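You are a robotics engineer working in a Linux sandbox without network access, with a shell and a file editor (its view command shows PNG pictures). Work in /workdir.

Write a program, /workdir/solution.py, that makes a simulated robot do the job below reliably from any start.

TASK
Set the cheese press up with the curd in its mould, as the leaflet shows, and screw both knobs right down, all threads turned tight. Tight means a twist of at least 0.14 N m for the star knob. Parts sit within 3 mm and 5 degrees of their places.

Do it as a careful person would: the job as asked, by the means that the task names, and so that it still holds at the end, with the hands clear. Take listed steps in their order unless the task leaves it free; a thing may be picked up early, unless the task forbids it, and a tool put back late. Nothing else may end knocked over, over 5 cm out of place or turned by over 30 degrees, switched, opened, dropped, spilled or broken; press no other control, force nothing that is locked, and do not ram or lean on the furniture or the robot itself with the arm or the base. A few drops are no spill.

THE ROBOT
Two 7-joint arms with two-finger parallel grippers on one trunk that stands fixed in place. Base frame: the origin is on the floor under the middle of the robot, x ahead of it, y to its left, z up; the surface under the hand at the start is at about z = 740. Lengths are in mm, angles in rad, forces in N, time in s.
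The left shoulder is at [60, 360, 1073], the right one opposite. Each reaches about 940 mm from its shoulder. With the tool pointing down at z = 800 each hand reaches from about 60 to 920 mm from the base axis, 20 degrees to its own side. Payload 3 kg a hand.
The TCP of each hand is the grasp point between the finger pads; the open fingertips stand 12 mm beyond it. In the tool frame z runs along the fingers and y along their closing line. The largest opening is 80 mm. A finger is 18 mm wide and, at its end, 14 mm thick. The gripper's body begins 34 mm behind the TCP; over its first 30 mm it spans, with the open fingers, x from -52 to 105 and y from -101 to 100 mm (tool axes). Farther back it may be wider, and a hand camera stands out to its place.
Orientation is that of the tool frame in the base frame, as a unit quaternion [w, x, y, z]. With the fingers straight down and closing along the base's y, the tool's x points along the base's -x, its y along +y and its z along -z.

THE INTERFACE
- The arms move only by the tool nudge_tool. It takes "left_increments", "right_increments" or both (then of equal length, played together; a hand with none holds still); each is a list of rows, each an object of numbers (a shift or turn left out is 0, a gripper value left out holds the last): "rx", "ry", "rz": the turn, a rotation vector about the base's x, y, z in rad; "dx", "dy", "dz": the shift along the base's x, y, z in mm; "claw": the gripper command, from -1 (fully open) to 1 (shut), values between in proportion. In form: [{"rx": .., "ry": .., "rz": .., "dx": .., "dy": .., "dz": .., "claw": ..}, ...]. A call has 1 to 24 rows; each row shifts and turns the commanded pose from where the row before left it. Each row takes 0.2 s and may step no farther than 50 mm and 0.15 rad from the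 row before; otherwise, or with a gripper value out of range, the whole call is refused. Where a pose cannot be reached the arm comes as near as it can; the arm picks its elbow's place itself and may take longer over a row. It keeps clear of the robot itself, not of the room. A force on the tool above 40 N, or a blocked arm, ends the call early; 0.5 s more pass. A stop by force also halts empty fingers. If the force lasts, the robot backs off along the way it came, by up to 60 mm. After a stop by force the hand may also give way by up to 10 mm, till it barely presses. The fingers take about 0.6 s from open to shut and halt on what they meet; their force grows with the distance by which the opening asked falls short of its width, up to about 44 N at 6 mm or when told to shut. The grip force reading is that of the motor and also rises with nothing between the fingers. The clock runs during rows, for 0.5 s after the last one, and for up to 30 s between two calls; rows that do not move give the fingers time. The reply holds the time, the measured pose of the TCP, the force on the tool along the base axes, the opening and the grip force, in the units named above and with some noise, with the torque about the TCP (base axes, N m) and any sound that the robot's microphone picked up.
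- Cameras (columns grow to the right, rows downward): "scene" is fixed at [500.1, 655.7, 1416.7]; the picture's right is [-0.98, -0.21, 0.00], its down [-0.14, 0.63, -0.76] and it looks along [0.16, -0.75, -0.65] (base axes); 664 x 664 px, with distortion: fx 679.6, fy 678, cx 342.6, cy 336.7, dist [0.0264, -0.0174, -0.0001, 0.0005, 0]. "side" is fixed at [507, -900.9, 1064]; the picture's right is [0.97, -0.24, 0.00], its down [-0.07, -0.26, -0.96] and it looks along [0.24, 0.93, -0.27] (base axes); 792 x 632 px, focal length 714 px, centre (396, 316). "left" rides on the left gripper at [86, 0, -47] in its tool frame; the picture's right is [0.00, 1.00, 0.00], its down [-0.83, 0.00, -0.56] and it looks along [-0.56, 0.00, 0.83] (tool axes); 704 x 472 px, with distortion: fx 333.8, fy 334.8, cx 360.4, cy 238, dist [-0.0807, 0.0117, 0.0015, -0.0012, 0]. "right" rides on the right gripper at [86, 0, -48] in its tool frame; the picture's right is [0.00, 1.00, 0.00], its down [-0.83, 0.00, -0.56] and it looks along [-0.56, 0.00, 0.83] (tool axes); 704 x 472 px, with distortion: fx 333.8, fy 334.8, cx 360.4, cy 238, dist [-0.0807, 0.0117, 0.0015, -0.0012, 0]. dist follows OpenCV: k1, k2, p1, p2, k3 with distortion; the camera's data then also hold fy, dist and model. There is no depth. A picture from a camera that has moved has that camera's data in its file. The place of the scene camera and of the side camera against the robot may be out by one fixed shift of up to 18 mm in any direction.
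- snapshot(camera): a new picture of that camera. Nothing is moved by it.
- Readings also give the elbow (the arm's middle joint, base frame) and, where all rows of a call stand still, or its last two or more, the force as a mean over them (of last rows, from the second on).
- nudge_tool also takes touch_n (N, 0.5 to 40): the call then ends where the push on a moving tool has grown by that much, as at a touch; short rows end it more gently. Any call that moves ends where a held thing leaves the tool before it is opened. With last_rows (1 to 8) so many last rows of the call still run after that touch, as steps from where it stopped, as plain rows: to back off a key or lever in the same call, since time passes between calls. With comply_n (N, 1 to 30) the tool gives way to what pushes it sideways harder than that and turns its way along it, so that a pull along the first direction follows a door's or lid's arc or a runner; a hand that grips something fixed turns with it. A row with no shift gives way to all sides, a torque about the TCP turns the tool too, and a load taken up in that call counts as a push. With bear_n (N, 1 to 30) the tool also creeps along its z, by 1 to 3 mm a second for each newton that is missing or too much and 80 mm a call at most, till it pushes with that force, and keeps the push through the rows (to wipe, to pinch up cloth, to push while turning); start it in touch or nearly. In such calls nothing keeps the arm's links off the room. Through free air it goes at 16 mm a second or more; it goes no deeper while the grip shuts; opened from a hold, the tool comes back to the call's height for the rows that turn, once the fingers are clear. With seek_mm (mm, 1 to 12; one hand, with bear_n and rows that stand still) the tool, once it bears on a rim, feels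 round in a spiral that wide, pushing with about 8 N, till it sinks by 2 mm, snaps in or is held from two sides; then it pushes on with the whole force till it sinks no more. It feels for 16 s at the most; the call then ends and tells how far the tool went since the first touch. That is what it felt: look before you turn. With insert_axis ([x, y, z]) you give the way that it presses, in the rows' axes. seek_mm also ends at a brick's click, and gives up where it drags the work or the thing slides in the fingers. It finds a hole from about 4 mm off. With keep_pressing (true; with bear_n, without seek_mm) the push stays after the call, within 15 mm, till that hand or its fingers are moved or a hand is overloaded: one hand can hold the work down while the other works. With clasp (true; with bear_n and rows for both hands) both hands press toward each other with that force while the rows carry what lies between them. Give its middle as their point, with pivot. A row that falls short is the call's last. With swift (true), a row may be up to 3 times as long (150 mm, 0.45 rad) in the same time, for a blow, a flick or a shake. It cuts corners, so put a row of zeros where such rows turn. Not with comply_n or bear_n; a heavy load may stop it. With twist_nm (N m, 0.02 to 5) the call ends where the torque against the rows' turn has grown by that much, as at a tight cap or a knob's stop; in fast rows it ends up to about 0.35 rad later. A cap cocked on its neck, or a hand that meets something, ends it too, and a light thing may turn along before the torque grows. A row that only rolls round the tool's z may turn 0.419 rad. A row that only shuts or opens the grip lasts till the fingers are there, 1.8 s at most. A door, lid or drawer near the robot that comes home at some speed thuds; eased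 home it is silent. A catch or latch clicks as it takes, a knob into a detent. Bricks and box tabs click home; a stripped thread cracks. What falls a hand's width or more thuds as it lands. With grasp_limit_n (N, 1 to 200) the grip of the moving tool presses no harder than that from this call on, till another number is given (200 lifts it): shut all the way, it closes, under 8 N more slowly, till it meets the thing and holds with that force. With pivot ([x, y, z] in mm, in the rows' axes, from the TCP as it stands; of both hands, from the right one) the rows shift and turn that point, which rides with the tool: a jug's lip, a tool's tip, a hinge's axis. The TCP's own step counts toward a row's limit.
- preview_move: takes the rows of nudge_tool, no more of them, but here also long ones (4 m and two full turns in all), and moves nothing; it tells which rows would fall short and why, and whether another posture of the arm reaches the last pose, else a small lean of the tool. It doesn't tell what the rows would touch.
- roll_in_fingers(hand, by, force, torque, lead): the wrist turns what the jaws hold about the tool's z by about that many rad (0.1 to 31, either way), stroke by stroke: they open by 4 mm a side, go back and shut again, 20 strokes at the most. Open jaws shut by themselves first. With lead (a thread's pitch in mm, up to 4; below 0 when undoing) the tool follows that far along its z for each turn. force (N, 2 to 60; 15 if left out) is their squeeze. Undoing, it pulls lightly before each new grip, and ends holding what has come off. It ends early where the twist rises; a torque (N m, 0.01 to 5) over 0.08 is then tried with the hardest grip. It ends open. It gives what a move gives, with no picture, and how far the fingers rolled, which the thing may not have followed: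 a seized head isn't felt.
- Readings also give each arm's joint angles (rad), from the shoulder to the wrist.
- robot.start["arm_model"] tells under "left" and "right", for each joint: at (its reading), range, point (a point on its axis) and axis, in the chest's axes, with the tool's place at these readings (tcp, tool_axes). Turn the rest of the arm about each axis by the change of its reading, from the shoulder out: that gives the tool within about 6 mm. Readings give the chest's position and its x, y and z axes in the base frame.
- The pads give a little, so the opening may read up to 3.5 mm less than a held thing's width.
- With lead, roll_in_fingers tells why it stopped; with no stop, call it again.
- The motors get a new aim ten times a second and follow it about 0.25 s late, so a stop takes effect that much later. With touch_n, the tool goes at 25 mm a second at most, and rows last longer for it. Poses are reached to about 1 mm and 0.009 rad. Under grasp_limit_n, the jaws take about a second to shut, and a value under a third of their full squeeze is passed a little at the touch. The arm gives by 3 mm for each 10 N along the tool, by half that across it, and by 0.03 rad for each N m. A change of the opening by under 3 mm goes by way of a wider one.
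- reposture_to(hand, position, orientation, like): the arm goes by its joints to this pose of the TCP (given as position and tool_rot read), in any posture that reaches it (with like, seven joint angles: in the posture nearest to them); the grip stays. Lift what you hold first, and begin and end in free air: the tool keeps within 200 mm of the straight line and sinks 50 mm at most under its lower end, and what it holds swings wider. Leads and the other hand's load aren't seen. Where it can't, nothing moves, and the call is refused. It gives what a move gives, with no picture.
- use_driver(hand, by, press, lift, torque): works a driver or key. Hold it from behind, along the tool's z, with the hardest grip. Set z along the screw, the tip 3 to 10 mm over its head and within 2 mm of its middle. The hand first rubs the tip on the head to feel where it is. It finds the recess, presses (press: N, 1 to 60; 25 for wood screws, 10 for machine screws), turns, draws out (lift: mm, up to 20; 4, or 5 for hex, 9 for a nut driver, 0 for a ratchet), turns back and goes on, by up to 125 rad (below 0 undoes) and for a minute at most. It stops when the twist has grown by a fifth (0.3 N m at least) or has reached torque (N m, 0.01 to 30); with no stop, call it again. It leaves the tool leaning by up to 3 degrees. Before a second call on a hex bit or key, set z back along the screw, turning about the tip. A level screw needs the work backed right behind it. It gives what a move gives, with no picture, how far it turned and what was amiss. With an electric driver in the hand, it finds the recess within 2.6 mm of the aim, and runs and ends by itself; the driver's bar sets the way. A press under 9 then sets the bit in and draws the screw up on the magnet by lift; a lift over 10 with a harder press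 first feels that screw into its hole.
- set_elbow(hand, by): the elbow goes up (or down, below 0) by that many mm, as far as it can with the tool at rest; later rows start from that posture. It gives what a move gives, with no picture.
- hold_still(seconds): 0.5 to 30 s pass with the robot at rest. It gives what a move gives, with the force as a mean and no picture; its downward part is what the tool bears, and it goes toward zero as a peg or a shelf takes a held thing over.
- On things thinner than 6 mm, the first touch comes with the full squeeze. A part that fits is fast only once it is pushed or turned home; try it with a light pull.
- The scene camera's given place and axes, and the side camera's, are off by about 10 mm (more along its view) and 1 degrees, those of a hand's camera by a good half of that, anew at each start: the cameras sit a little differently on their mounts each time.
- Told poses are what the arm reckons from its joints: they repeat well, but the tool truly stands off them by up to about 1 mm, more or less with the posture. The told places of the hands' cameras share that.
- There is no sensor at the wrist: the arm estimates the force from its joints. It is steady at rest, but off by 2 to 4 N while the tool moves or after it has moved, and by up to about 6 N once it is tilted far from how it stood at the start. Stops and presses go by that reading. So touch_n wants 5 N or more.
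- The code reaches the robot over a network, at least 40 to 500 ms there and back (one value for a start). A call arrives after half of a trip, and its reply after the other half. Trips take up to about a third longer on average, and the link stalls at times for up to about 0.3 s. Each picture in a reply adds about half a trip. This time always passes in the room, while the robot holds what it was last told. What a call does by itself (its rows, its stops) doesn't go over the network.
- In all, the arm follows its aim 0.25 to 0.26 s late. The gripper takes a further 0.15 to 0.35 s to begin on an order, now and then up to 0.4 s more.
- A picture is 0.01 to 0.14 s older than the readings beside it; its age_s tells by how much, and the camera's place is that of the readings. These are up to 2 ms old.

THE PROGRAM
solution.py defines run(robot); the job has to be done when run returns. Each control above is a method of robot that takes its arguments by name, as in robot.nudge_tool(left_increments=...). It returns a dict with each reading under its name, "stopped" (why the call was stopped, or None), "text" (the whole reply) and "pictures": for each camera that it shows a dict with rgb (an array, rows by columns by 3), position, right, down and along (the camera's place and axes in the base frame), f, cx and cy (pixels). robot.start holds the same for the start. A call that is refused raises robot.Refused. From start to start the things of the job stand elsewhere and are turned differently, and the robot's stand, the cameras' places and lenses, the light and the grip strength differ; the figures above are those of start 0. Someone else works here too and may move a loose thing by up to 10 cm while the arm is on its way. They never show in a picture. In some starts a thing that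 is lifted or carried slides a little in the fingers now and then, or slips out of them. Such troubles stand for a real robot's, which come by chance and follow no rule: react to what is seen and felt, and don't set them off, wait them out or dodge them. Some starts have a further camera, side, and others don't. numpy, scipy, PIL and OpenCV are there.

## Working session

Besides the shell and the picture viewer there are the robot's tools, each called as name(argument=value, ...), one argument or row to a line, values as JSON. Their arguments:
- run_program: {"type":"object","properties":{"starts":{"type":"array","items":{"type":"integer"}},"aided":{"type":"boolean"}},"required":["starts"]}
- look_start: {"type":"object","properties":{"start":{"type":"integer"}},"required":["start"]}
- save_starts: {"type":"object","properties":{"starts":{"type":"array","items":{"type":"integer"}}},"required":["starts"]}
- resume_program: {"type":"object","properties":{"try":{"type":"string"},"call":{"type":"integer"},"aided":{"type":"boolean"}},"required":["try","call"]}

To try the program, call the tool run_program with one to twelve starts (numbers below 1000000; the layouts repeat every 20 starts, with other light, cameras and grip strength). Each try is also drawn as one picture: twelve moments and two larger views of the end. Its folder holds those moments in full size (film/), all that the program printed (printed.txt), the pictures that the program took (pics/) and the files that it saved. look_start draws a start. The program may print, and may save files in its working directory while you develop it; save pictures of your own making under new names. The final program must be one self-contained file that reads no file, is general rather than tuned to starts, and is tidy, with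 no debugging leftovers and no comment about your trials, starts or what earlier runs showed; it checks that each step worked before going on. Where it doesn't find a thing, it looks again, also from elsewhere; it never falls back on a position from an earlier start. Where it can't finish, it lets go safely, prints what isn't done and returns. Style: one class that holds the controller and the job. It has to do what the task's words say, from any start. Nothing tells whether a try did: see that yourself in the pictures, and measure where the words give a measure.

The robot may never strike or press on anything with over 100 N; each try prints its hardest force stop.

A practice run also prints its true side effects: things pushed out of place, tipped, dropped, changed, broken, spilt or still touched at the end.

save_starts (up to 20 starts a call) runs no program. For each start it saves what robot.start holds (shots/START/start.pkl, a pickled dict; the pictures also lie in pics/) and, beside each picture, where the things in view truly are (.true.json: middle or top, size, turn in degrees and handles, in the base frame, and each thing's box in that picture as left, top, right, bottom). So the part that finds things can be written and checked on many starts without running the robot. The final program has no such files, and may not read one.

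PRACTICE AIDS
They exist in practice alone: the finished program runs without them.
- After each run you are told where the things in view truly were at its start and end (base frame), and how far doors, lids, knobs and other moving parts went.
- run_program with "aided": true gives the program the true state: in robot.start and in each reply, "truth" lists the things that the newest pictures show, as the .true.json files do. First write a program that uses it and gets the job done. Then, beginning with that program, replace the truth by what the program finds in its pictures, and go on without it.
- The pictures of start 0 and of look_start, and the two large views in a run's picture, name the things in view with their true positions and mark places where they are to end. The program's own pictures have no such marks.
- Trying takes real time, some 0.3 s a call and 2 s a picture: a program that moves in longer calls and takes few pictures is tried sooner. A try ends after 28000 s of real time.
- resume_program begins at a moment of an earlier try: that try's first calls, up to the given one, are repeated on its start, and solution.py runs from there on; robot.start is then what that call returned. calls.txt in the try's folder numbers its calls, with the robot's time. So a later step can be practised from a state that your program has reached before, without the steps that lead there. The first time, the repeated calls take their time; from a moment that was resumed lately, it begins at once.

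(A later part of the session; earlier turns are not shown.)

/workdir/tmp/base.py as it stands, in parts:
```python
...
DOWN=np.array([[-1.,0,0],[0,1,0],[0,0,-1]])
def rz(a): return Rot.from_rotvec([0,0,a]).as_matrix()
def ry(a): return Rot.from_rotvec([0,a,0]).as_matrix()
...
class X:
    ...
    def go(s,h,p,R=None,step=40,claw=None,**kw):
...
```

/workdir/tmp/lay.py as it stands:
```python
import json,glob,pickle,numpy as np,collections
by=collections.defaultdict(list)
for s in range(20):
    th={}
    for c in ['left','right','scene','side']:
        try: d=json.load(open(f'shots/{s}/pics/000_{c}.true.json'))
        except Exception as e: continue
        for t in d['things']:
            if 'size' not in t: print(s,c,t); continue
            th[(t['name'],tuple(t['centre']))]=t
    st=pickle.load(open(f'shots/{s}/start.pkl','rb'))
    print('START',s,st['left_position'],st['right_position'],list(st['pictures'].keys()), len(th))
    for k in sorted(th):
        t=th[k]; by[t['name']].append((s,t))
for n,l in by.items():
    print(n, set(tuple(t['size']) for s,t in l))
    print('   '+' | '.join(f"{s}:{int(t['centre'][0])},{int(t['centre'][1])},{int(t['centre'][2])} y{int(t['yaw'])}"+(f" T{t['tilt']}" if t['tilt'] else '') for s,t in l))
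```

View /workdir/tmp/m1.png

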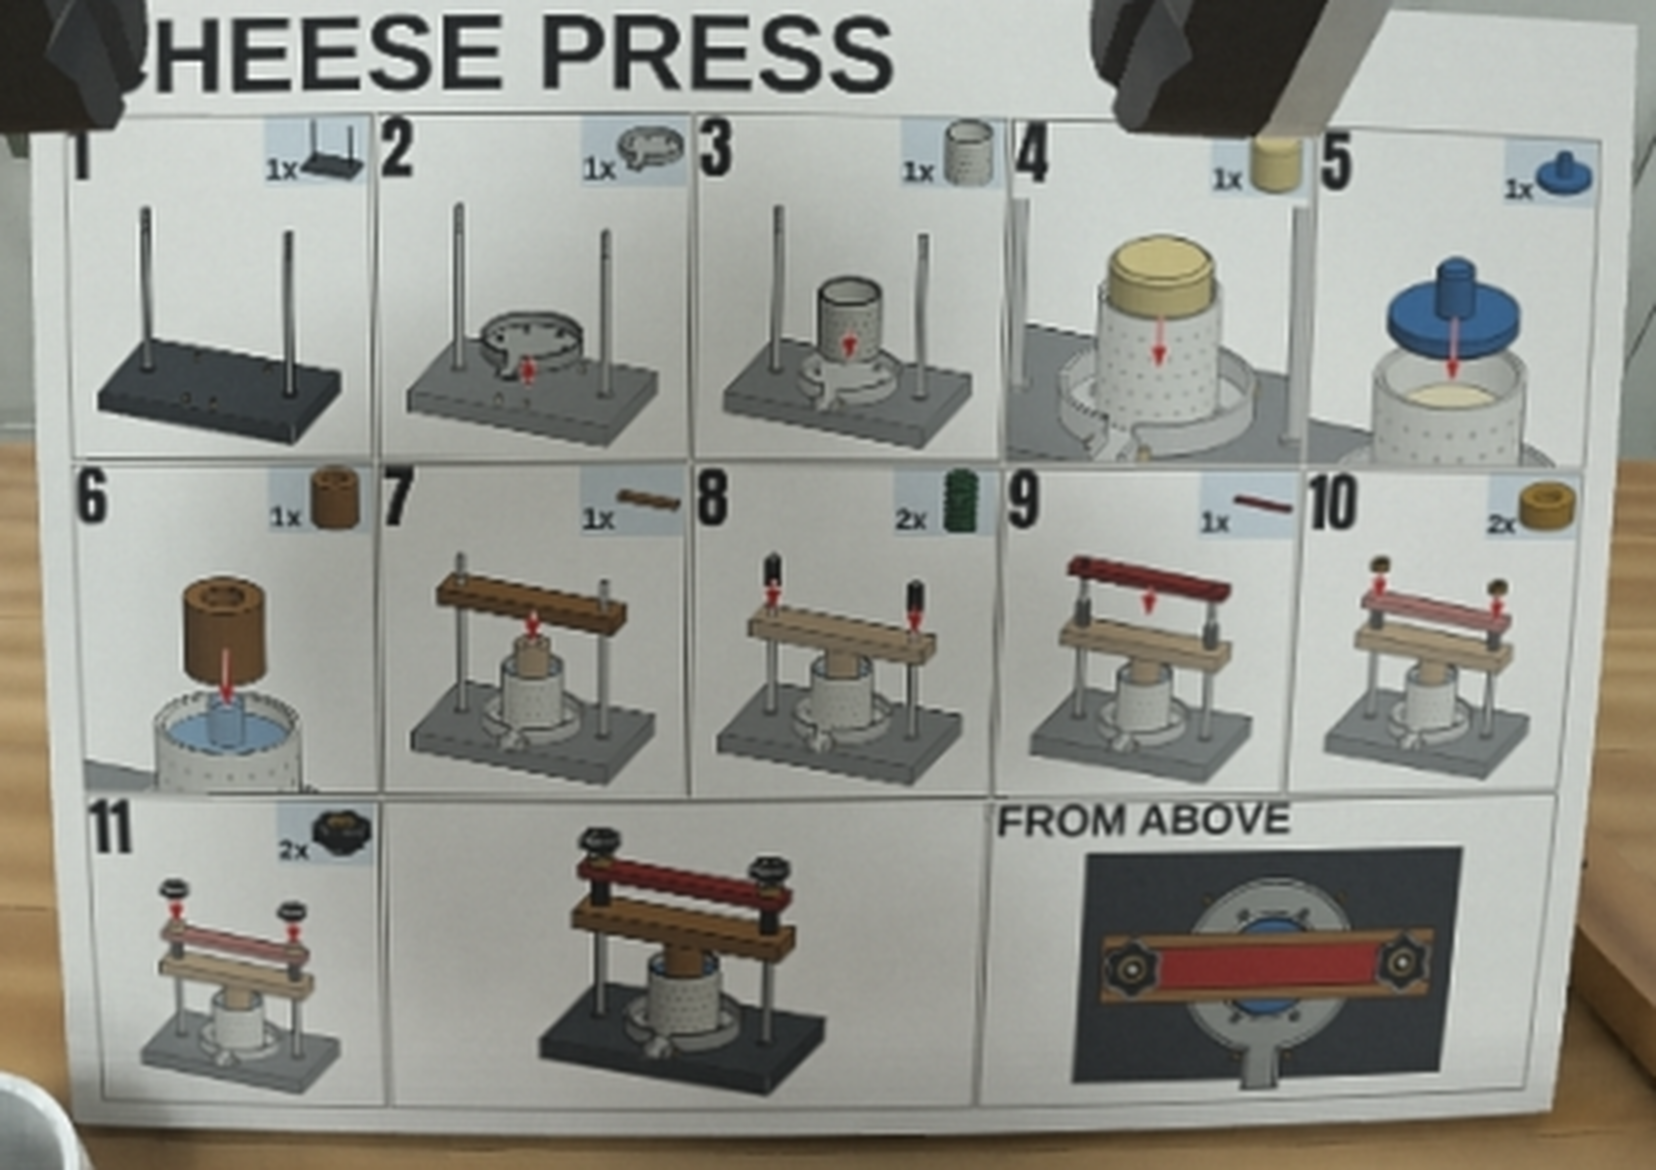

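View /workdir/runs/002_start0/film.png

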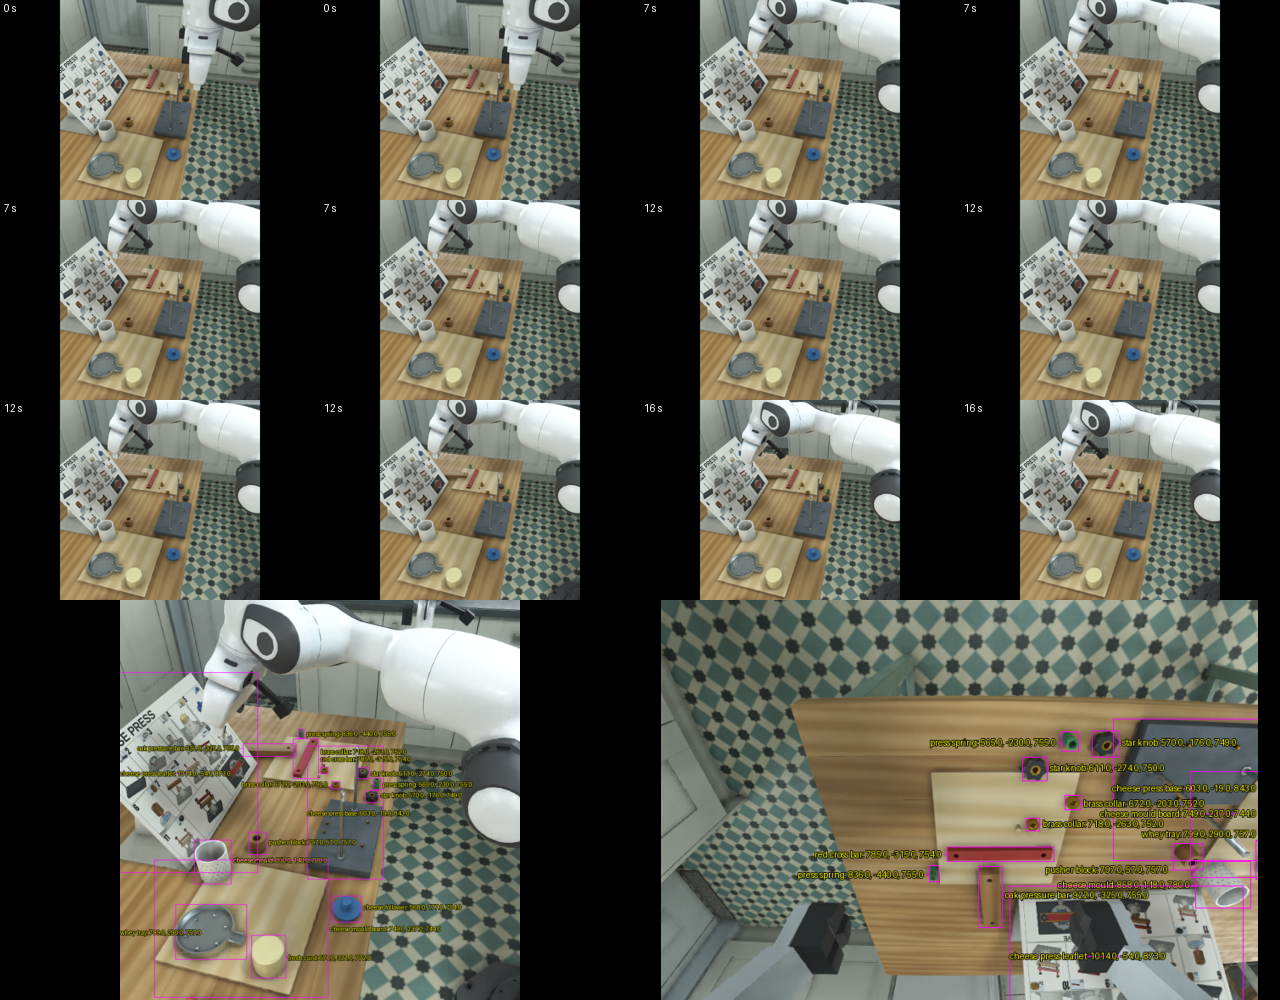

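```bash
cd /workdir; cat >> tmp/base.py <<'E'
CAMP=np.array([86.,0,-47.5]); CAMA=math.atan2(0.5624,0.8269)
CAMR=np.array([[0,1,0],[-0.8269,0,-0.5624],[-0.5624,0,0.8269]]).T
def look(target,dist,az,tilt):
    """tool pose: camera looks at target; tool yaw az, tilt (0: tool down, 0.6: camera straight down)"""
    R=rz(az)@ry(tilt)@DOWN
    c=np.array(target,float)-dist*(R@CAMR[:,2])
    return c-R@CAMP,R
def snap(s,cam,name):
    s.last=s.r.hold_still(seconds=0.5)
    r=s.r.snapshot(camera=cam); r['read']={k:v for k,v in s.last.items() if k!='pictures'}
    pickle.dump(r,open(name+'.pkl','wb')); return r
X.snap=snap
E
cat tmp/base.py > solution.py; cat >> solution.py <<'E'
def run(robot):
    x=X(robot)
    print(robot.start.get('truth'))
    # hand views
    x.go('right',[520,-90,1080])
    R=rz(-np.pi/2)@ry(-0.97)@DOWN
    c=np.array([520,190,1150]); r=x.go('left',c-R@CAMP+[0,60,0],R); r=x.go('left',c-R@CAMP,R); print(r['text'])
    for i,a in enumerate([0,np.pi/4,np.pi/2,np.pi,-np.pi/2]):
        if i==4: x.go('right',[520,-90,1080],rz(np.pi/2)@DOWN); x.go('right',[520,-90,1080],DOWN)
        r=x.go('right',[520,-90,1080],rz(a)@DOWN); print(r['right_position'],r['right_tool_rot'],r['right_joint angles'])
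        x.snap('left','hand%d'%i)
        x.snap('side','hands%d'%i)
    x.go('right',[520,-330,1050],DOWN)
    x.go('left',[520,300,1050],DOWN)
    def views(h,name,t,l):
        for i,(d,az,tl) in enumerate(l):
            p,R=look(t,d,az,tl)
            r=x.go(h,p,R); print(name,i,p.round(),r[h+'_position'],r[h+'_joint angles'])
            x.snap(h,'%s%d'%(name,i))
    views('left','tray',[799,290,757],[(180,0,0.4),(150,0,0),(150,0,-0.4),(150,1.2,-0.3)])
    x.go('left',[650,300,900],DOWN)
    views('left','curd',[676,321,780],[(160,0,0),(150,0,-0.4)])
    x.go('left',[750,250,920],DOWN)
    views('left','mould',[858,148,790],[(190,-0.5,0.2),(170,-0.5,-0.3)])
    x.go('left',[650,300,920],DOWN)
    views('left','foll',[568,177,750],[(140,0,0),(130,0,-0.45)])
    x.go('left',[550,300,1050],DOWN)
    views('left','base',[603,-19,780],[(330,0,0.5),(330,-1.2,0),(300,0,-0.3)])
    views('left','rod',[603,61,930],[(140,0,0),(130,0,-0.6)])
    x.go('left',[650,250,1050],DOWN)
    views('left','push',[797,57,765],[(170,-0.5,0),(150,-0.8,-0.35)])
    x.go('left',[650,250,1050],DOWN)
    x.go('left',[500,400,1050],DOWN)
    views('right','knob',[590,-255,750],[(140,0,0),(130,0,-0.5)])
    views('right','collar',[700,-240,750],[(130,0,0.2),(125,0,-0.4)])
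    views('right','red',[785,-315,755],[(170,0,0.2),(150,0,-0.4)])
    views('right','oak',[880,-340,755],[(200,0,0),(150,0,-0.4)])
E
```

```text
(no output)
```

run_program(
  starts=[0],
  aided=true,
)

```text
start 0: the program ran to its end; ended at 163 s after 114 calls; force stops 0; side effects: none; picture: runs/003_start0/film.png
truly, at the start (base frame, mm): cheese press base middle [603.0, -19.0, 843.0], turned 90.0 degrees; whey tray middle [799.0, 290.0, 757.0], turned -92.0 degrees; cheese mould middle [858.0, 148.0, 780.0], turned 25.0 degrees; fresh curd middle [676.0, 321.0, 772.0], turned -92.0 degrees; cheese follower middle [568.0, 177.0, 754.0], turned -90.0 degrees; pusher block middle [797.0, 57.0, 757.0], turned -50.0 degrees; oak pressure bar middle [922.0, -325.0, 755.0], turned -175.0 degrees; red cross bar middle [785.0, -315.0, 754.0], turned -90.0 degrees; press spring middle [836.0, -440.0, 755.0], turned -116.0 degrees; brass collar middle [672.0, -203.0, 752.0], turned -93.0 degrees; press spring middle [565.0, -230.0, 755.0], turned 175.0 degrees; brass collar middle [718.0, -263.0, 752.0], turned 156.0 degrees; star knob middle [570.0, -176.0, 749.0], turned -163.0 degrees; star knob middle [611.0, -274.0, 750.0], turned 174.0 degrees; press spring board middle [750.0, -315.0, 750.0], turned -90.0 degrees; cheese mould board middle [749.0, 237.0, 744.0], turned -92.0 degrees
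truly, at the end (base frame, mm): cheese press base middle [603.0, -19.0, 843.0], turned 90.0 degrees; whey tray middle [799.0, 290.0, 757.0], turned -92.0 degrees; cheese mould middle [858.0, 148.0, 780.0], turned 25.0 degrees; fresh curd middle [676.0, 321.0, 772.0], turned -92.0 degrees; cheese follower middle [568.0, 177.0, 754.0], turned -90.0 degrees; pusher block middle [797.0, 57.0, 757.0], turned -50.0 degrees; oak pressure bar middle [922.0, -325.0, 755.0], turned -175.0 degrees; red cross bar middle [785.0, -315.0, 754.0], turned -90.0 degrees; press spring middle [836.0, -440.0, 755.0], turned -116.0 degrees; brass collar middle [672.0, -203.0, 752.0], turned -93.0 degrees; press spring middle [565.0, -230.0, 755.0], turned 175.0 degrees; brass collar middle [718.0, -263.0, 752.0], turned 156.0 degrees; star knob middle [570.0, -176.0, 749.0], turned -163.0 degrees; star knob middle [611.0, -274.0, 750.0], turned 174.0 degrees; press spring board middle [750.0, -315.0, 750.0], turned -90.0 degrees; cheese press leaflet middle [1014.0, -54.0, 873.0], turned -90.0 degrees
0.056, 0.588, 2.1, 0.033, 1.091, 2.079]
tray 0 [824. 290. 856.] [786.7, 290.2, 879.4] [0.101, 1.225, -0.047, 0.555, 0.075, 1.709, 0.07]
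tray 1 [801. 290. 834.] [800.5, 290.2, 833.9] [0.171, 0.904, -0.106, 1.311, 0.101, 0.934, 0.047]
tray 2 [771. 290. 828.] [771.3, 290.5, 828.2] [0.216, 0.723, -0.113, 1.833, 0.112, 0.19, 0.045]
tray 3 [791. 270. 831.] [791.4, 269.4, 831.2] [0.632, 0.974, -0.606, 1.422, 0.272, 0.827, 1.281]
curd 0 [672. 321. 865.] [671.5, 321.1, 865.6] [0.351, 0.496, -0.297, 1.974, 0.211, 0.705, -0.077]
curd 1 [648. 321. 851.] [647.8, 320.3, 851.2] [0.286, 0.422, -0.159, 2.316, 0.344, 0.016, -0.192]
mould 0 [859. 147. 902.] [818.6, 185.0, 907.7] [0.283, 1.288, -0.211, 0.396, 0.178, 1.592, -0.117]
mould 1 [826. 166. 876.] [825.4, 165.1, 876.0] [0.328, 0.857, -0.113, 1.374, 0.26, 0.635, -0.421]
foll 0 [575. 177. 818.] [574.6, 176.8, 818.0] [0.583, 0.442, -0.223, 2.224, 0.194, 0.497, 0.204]
foll 1 [554. 177. 810.] [553.7, 178.2, 809.9] [0.843, 0.482, -0.403, 2.51, 0.145, -0.209, 0.372]
base 0 [ 624.  -19. 1026.] [624.1, -19.2, 1025.2] [0.733, 0.899, -0.464, 0.848, 0.559, 1.922, 0.415]
base 1 [ 567.   74. 1005.] [567.1, 73.6, 1004.6] [0.995, 0.194, -0.499, 2.028, 0.108, 0.944, -0.768]
base 2 [465. -19. 947.] [464.4, -18.2, 947.5] [1.379, 0.143, -0.604, 2.34, -0.291, 0.48, 1.044]
rod 0 [610.  61. 998.] [610.4, 60.9, 997.9] [0.983, 0.351, -0.534, 1.85, 0.213, 1.0, 0.356]
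rod 1 [580.  61. 987.] [580.2, 60.2, 987.3] [1.447, 0.208, -0.948, 2.311, -0.625, 0.234, 1.133]
push 0 [789.  62. 858.] [788.4, 62.1, 858.2] [0.602, 1.122, -0.421, 0.908, 0.408, 1.189, -0.253]
push 1 [780.  75. 837.] [779.8, 74.7, 838.7] [0.583, 0.89, -0.267, 1.45, 0.623, 0.565, -0.846]
knob 0 [ 597. -255.  818.] [596.7, -255.8, 817.7] [0.01, 0.438, 0.171, 2.218, -0.155, 0.501, 0.3]
knob 1 [ 573. -255.  809.] [573.1, -255.7, 809.5] [0.682, 0.517, -0.515, 2.531, -0.337, -0.363, 0.639]
collar 0 [ 725. -240.  806.] [724.2, -239.1, 806.4] [-0.03, 0.859, 0.257, 1.464, -0.187, 1.047, 0.269]
collar 1 [ 693. -240.  808.] [692.9, -240.2, 807.5] [0.199, 0.625, -0.065, 2.075, -0.475, 0.047, 0.63]
red 0 [ 794. -315.  848.] [794.4, -314.7, 848.6] [-0.084, 1.025, 0.244, 1.035, -0.199, 1.304, 0.133]
red 1 [ 757. -315.  826.] [757.1, -315.3, 826.3] [-0.063, 0.693, 0.101, 1.885, -0.375, 0.176, 0.363]
oak 0 [ 854. -340.  873.] [852.4, -340.2, 872.7] [-0.089, 1.1, 0.229, 0.864, -0.213, 1.197, 0.094]
oak 1 [ 852. -340.  826.] [851.9, -340.0, 826.5] [-0.117, 0.935, 0.168, 1.428, -0.307, 0.401, 0.218]
```

```bash
cd /workdir; head -c 600 runs/003_start0/printed.txt; cat > tmp/pk.py <<'E'
import pickle,cv2,numpy as np,sys
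def load(f):
    r=pickle.load(open(f,'rb')); return list(r['pictures'].values())[0]
def show(files,out,cols,scale=1.0,flip=True):
    ims=[load(f)['rgb'][:,:,::-1] for f in files]
    if flip: ims=[i[::-1,::-1] if i.shape[0]==472 else i for i in ims]
    grid(ims,out,cols,scale)
def grid(ims,out,cols,scale=1.0):
    h=max(i.shape[0] for i in ims); w=max(i.shape[1] for i in ims)
    rows=(len(ims)+cols-1)//cols
    M=np.zeros((rows*h,cols*w,3),np.uint8)
    for k,i in enumerate(ims):
        M[(k//cols)*h:(k//cols)*h+i.shape[0],(k%cols)*w:(k%cols)*w+i.shape[1]]=i
    if scale!=1: M=cv2.resize(M,None,fx=scale,fy=scale,interpolation=cv2.INTER_AREA if scale<1 else cv2.INTER_CUBIC)
    cv2.imwrite(out,M)
if __name__=='__main__':
    show(sys.argv[4:],sys.argv[1],int(sys.argv[2]),float(sys.argv[3]))
E
cd runs/003_start0; python3 ../../tmp/pk.py ../../tmp/m1.png 2 1 hand[0-4].pkl base0.pkl;  python3 ../../tmp/pk.py ../../tmp/m2.png 2 1 tray[1-3].pkl curd1.pkl mould1.pkl foll1.pkl base1.pkl rod1.pkl; python3 ../../tmp/pk.py ../../tmp/m3.png 2 1 push1.pkl knob[01].pkl collar[01].pkl red0.pkl oak[01].pkl
```

```text
[{'name': 'cheese press base', 'centre': [603.0, -19.0, 843.0], 'size': [220.0, 135.0, 206.0], 'yaw': 90.0, 'tilt': 0, 'foot_top_z': [740.0, 946.0]}, {'name': 'whey tray', 'centre': [799.0, 290.0, 757.0], 'size': [104.0, 126.0, 18.0], 'yaw': -92.0, 'tilt': 0, 'foot_top_z': [748.0, 766.0]}, {'name': 'cheese mould', 'centre': [858.0, 148.0, 780.0], 'size': [64.0, 64.0, 64.0], 'yaw': 25.0, 'tilt': 0, 'foot_top_z': [748.0, 812.0]}, {'name': 'fresh curd', 'centre': [676.0, 321.0, 772.0], 'size': [54.0, 54.0, 48.0], 'yaw': -92.0, 'tilt': 0, 'foot_top_z': [748.0, 796.0]}, {'name': 'cheese follower', 
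```

View /workdir/tmp/m1.png

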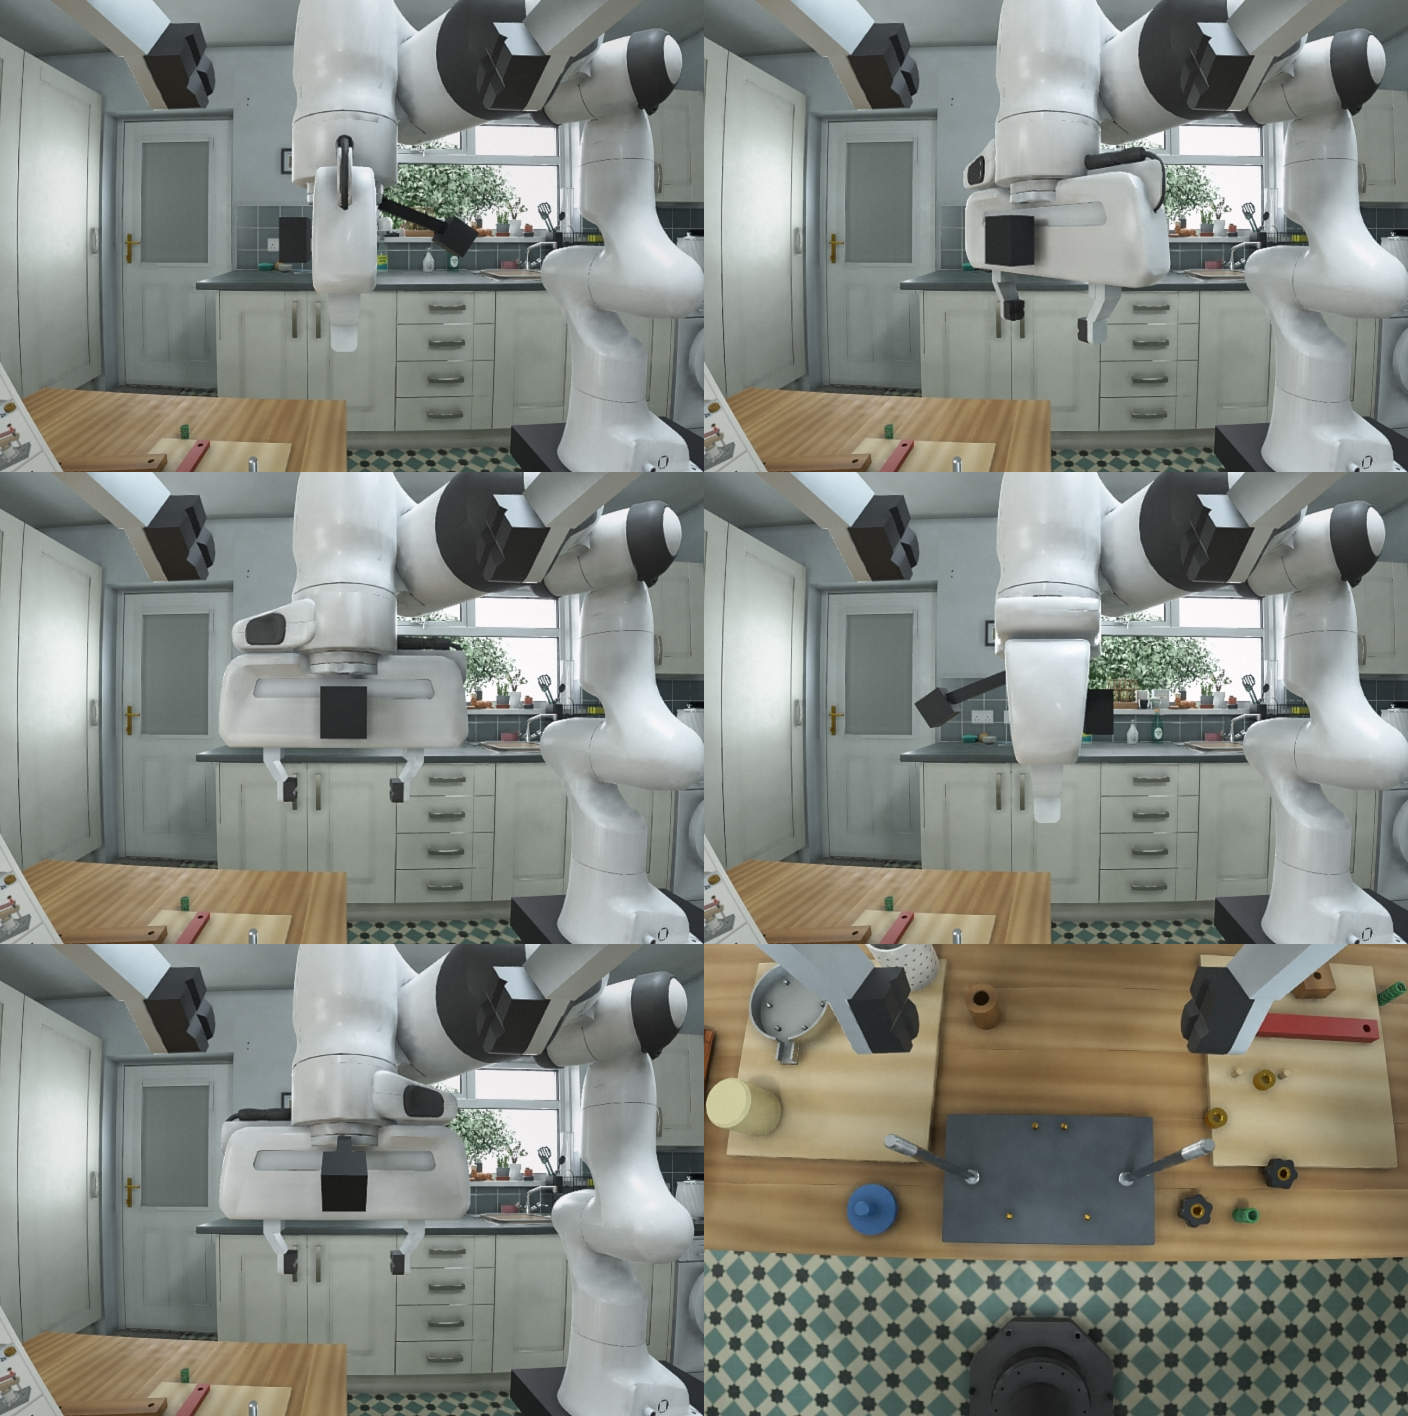

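View /workdir/tmp/m2.png

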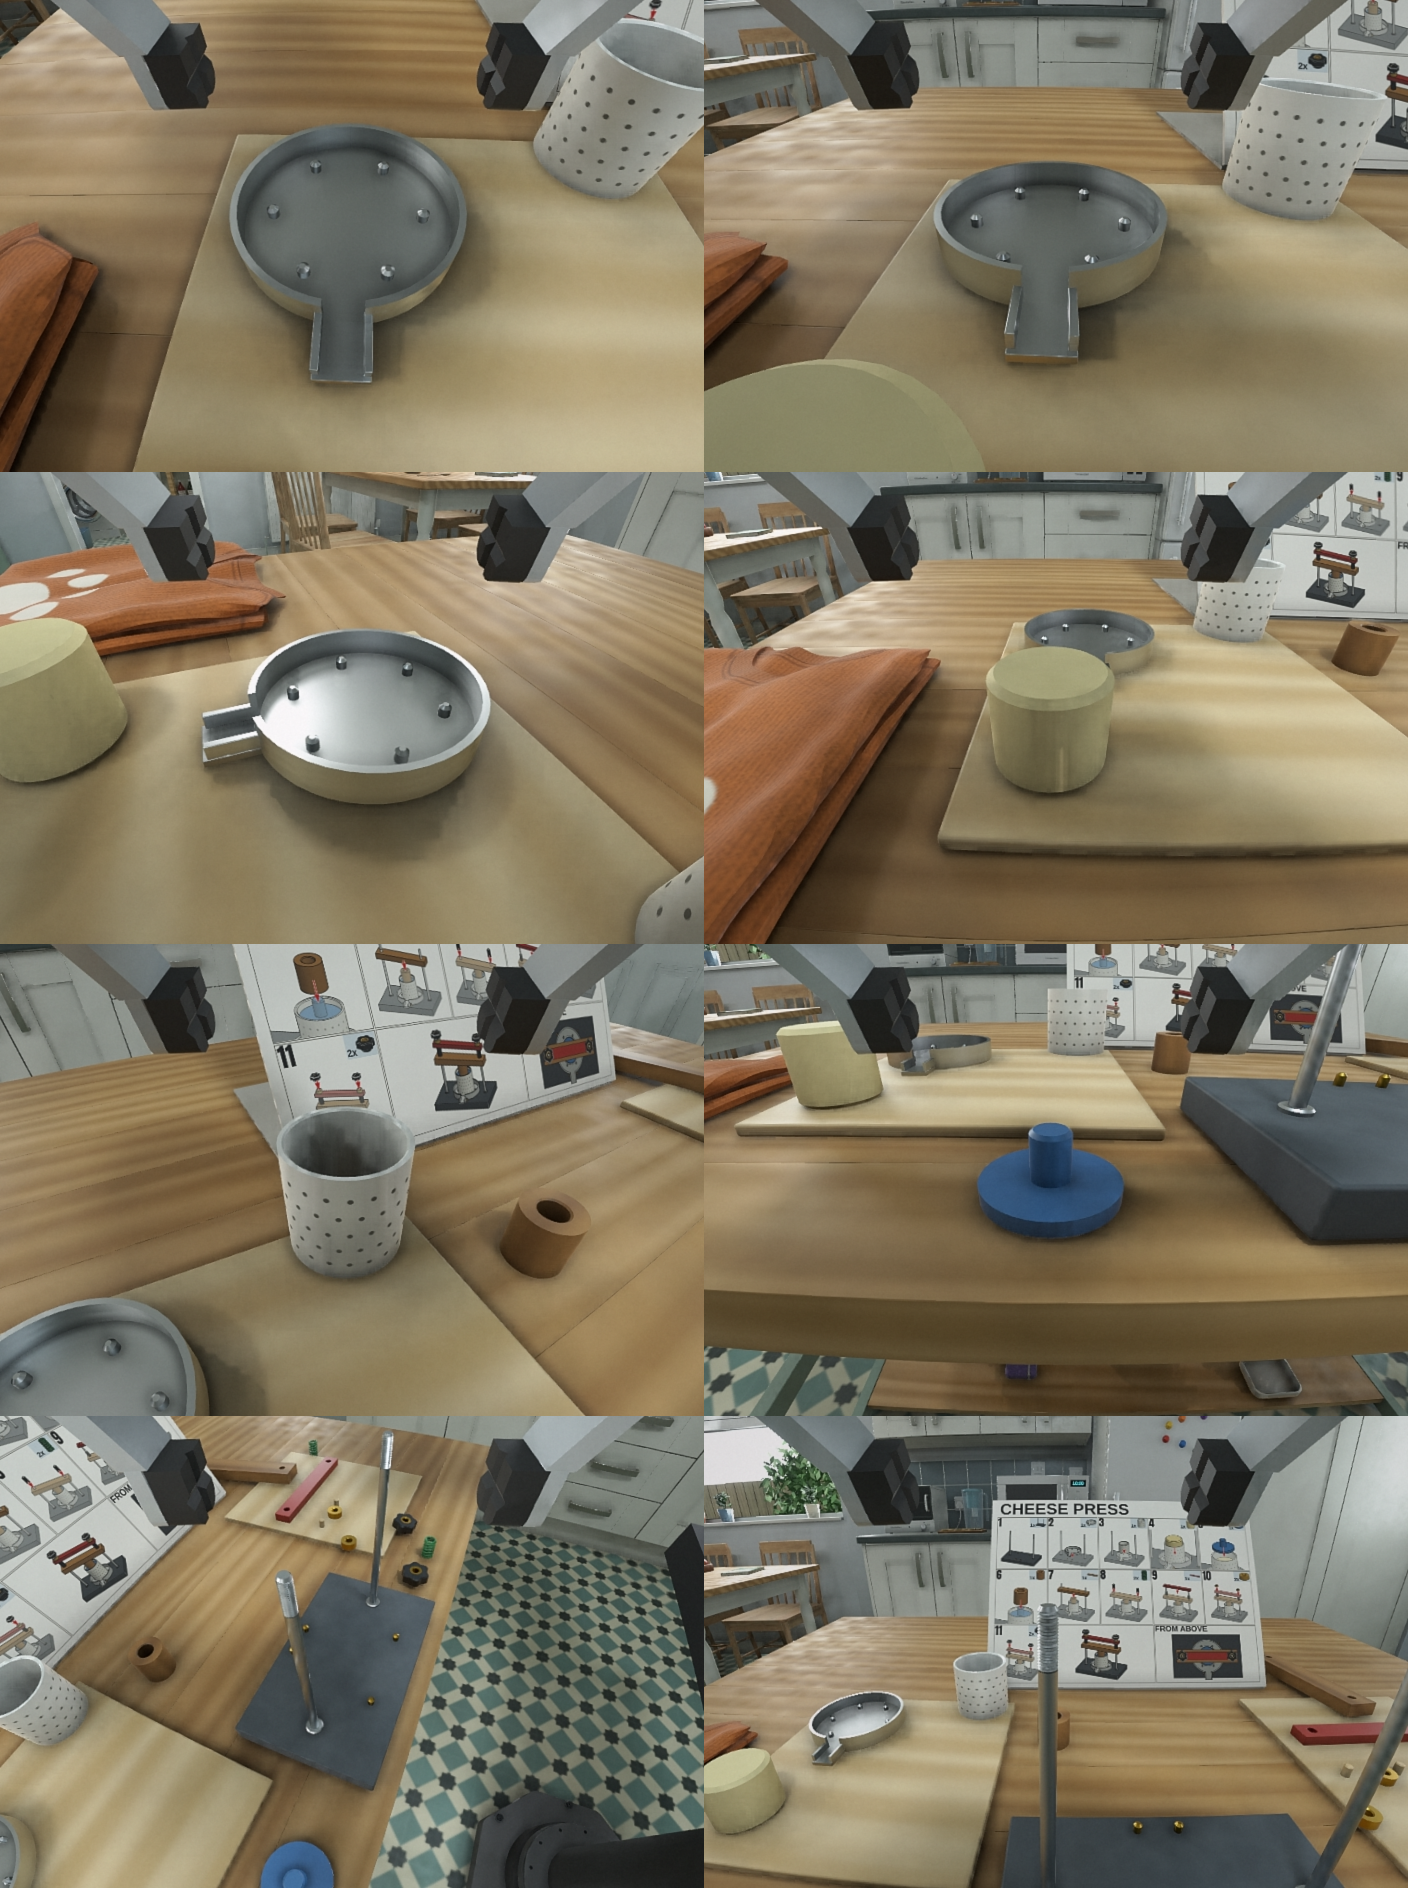

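View /workdir/tmp/m3.png

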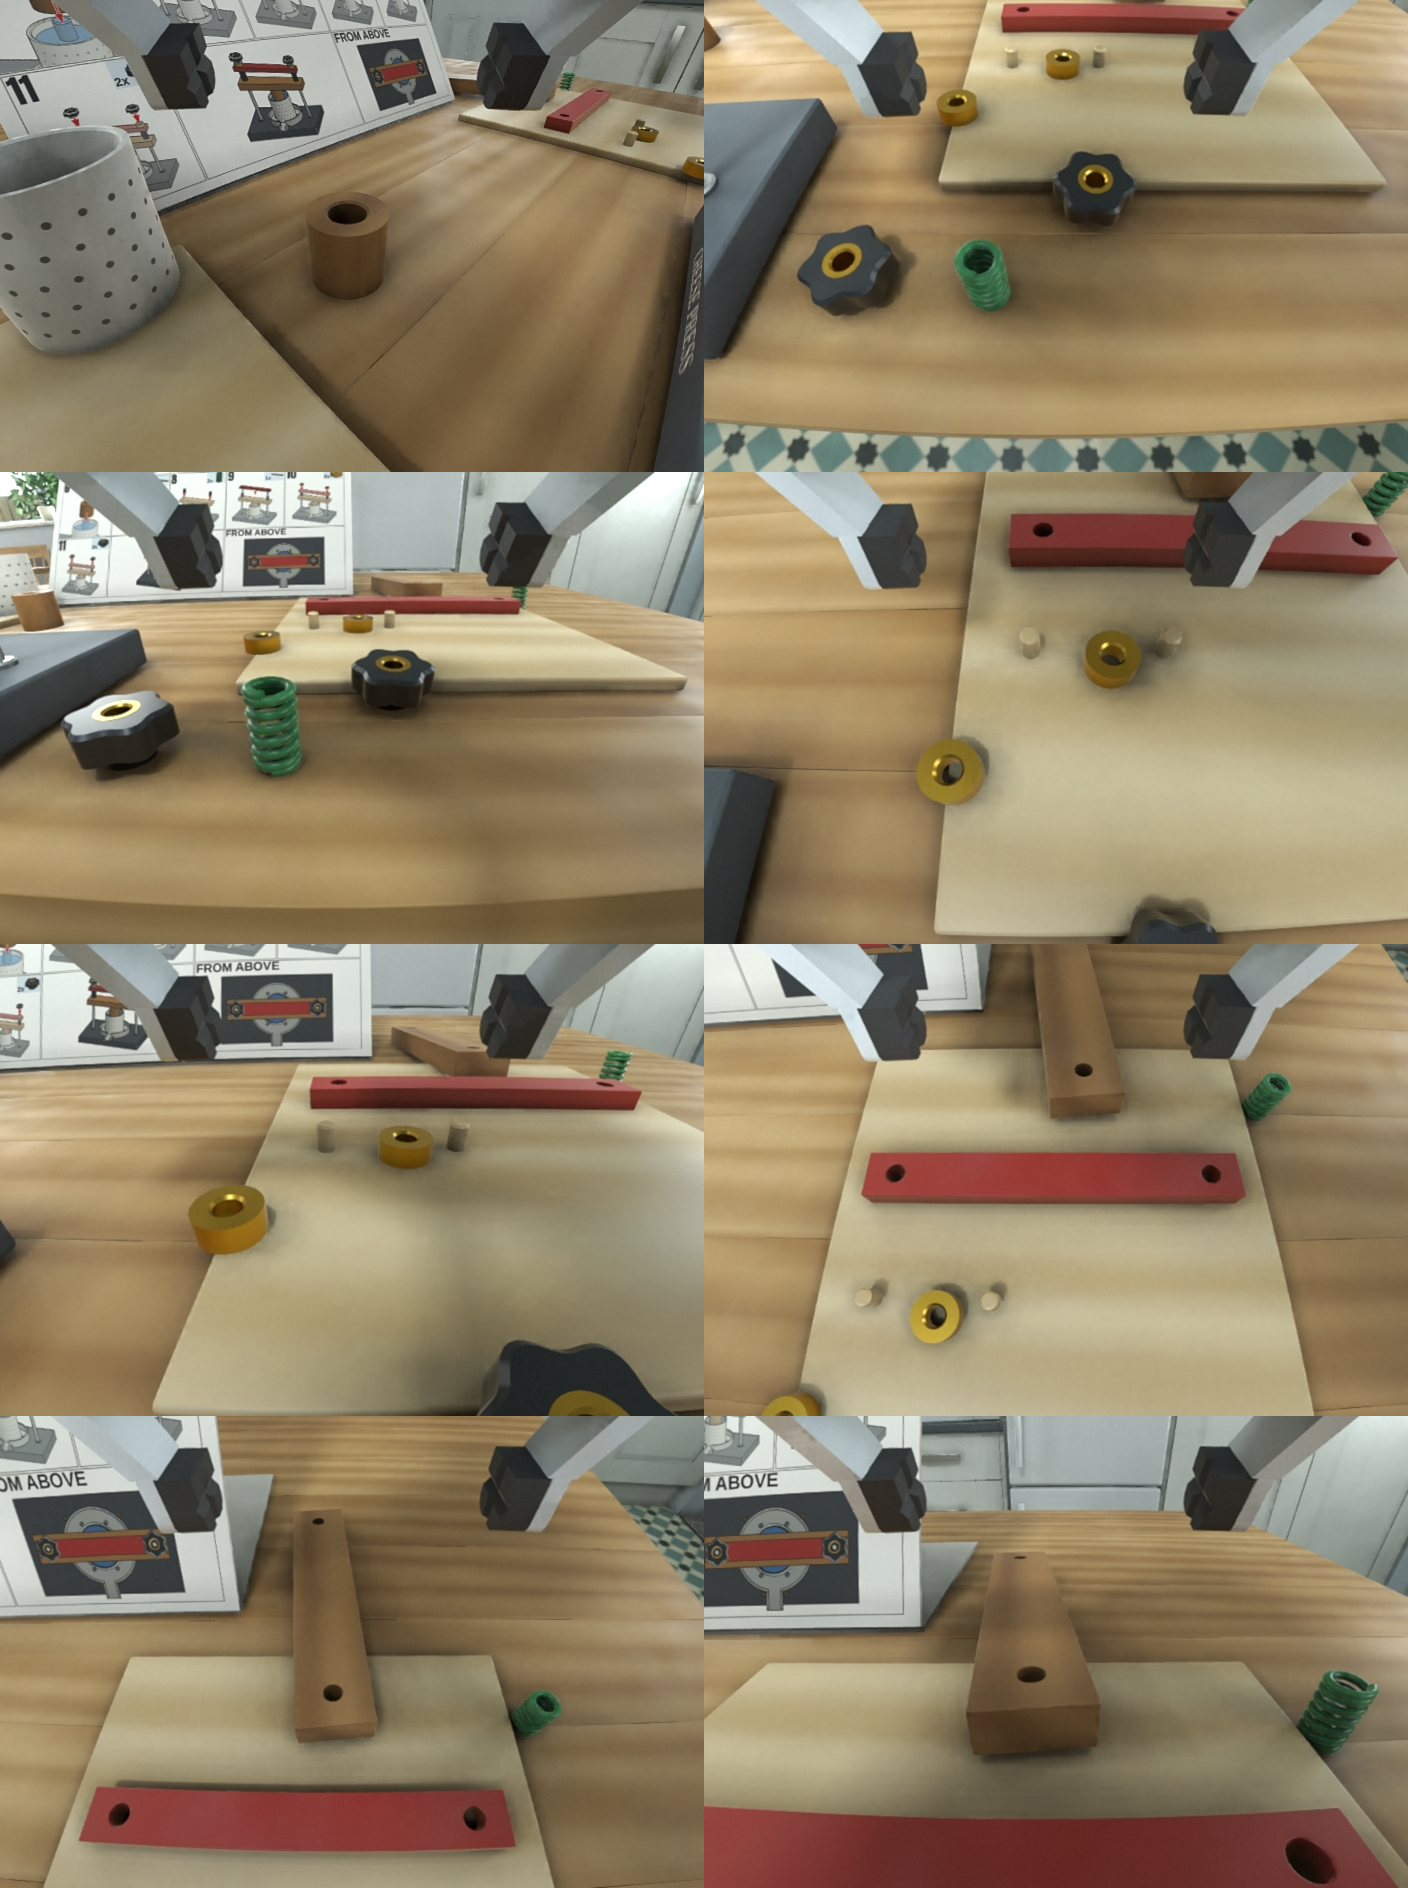

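```bash
cd /workdir
cat > tmp/z.py <<'E'
import sys; sys.path.insert(0,'tmp')
from pk import *
ims=[]
for f in ['runs/003_start0/tray1.pkl','runs/003_start0/collar0.pkl']:
    a=load(f)['rgb'][:,:,::-1]
    a=(255*(a/255.)**0.6).astype(np.uint8)
    ims+= [a[345:472,100:250],a[345:472,460:610]]
grid(ims,'tmp/m1.png',2,5)
E
python3 tmp/z.py
```

```text
(no output)
```

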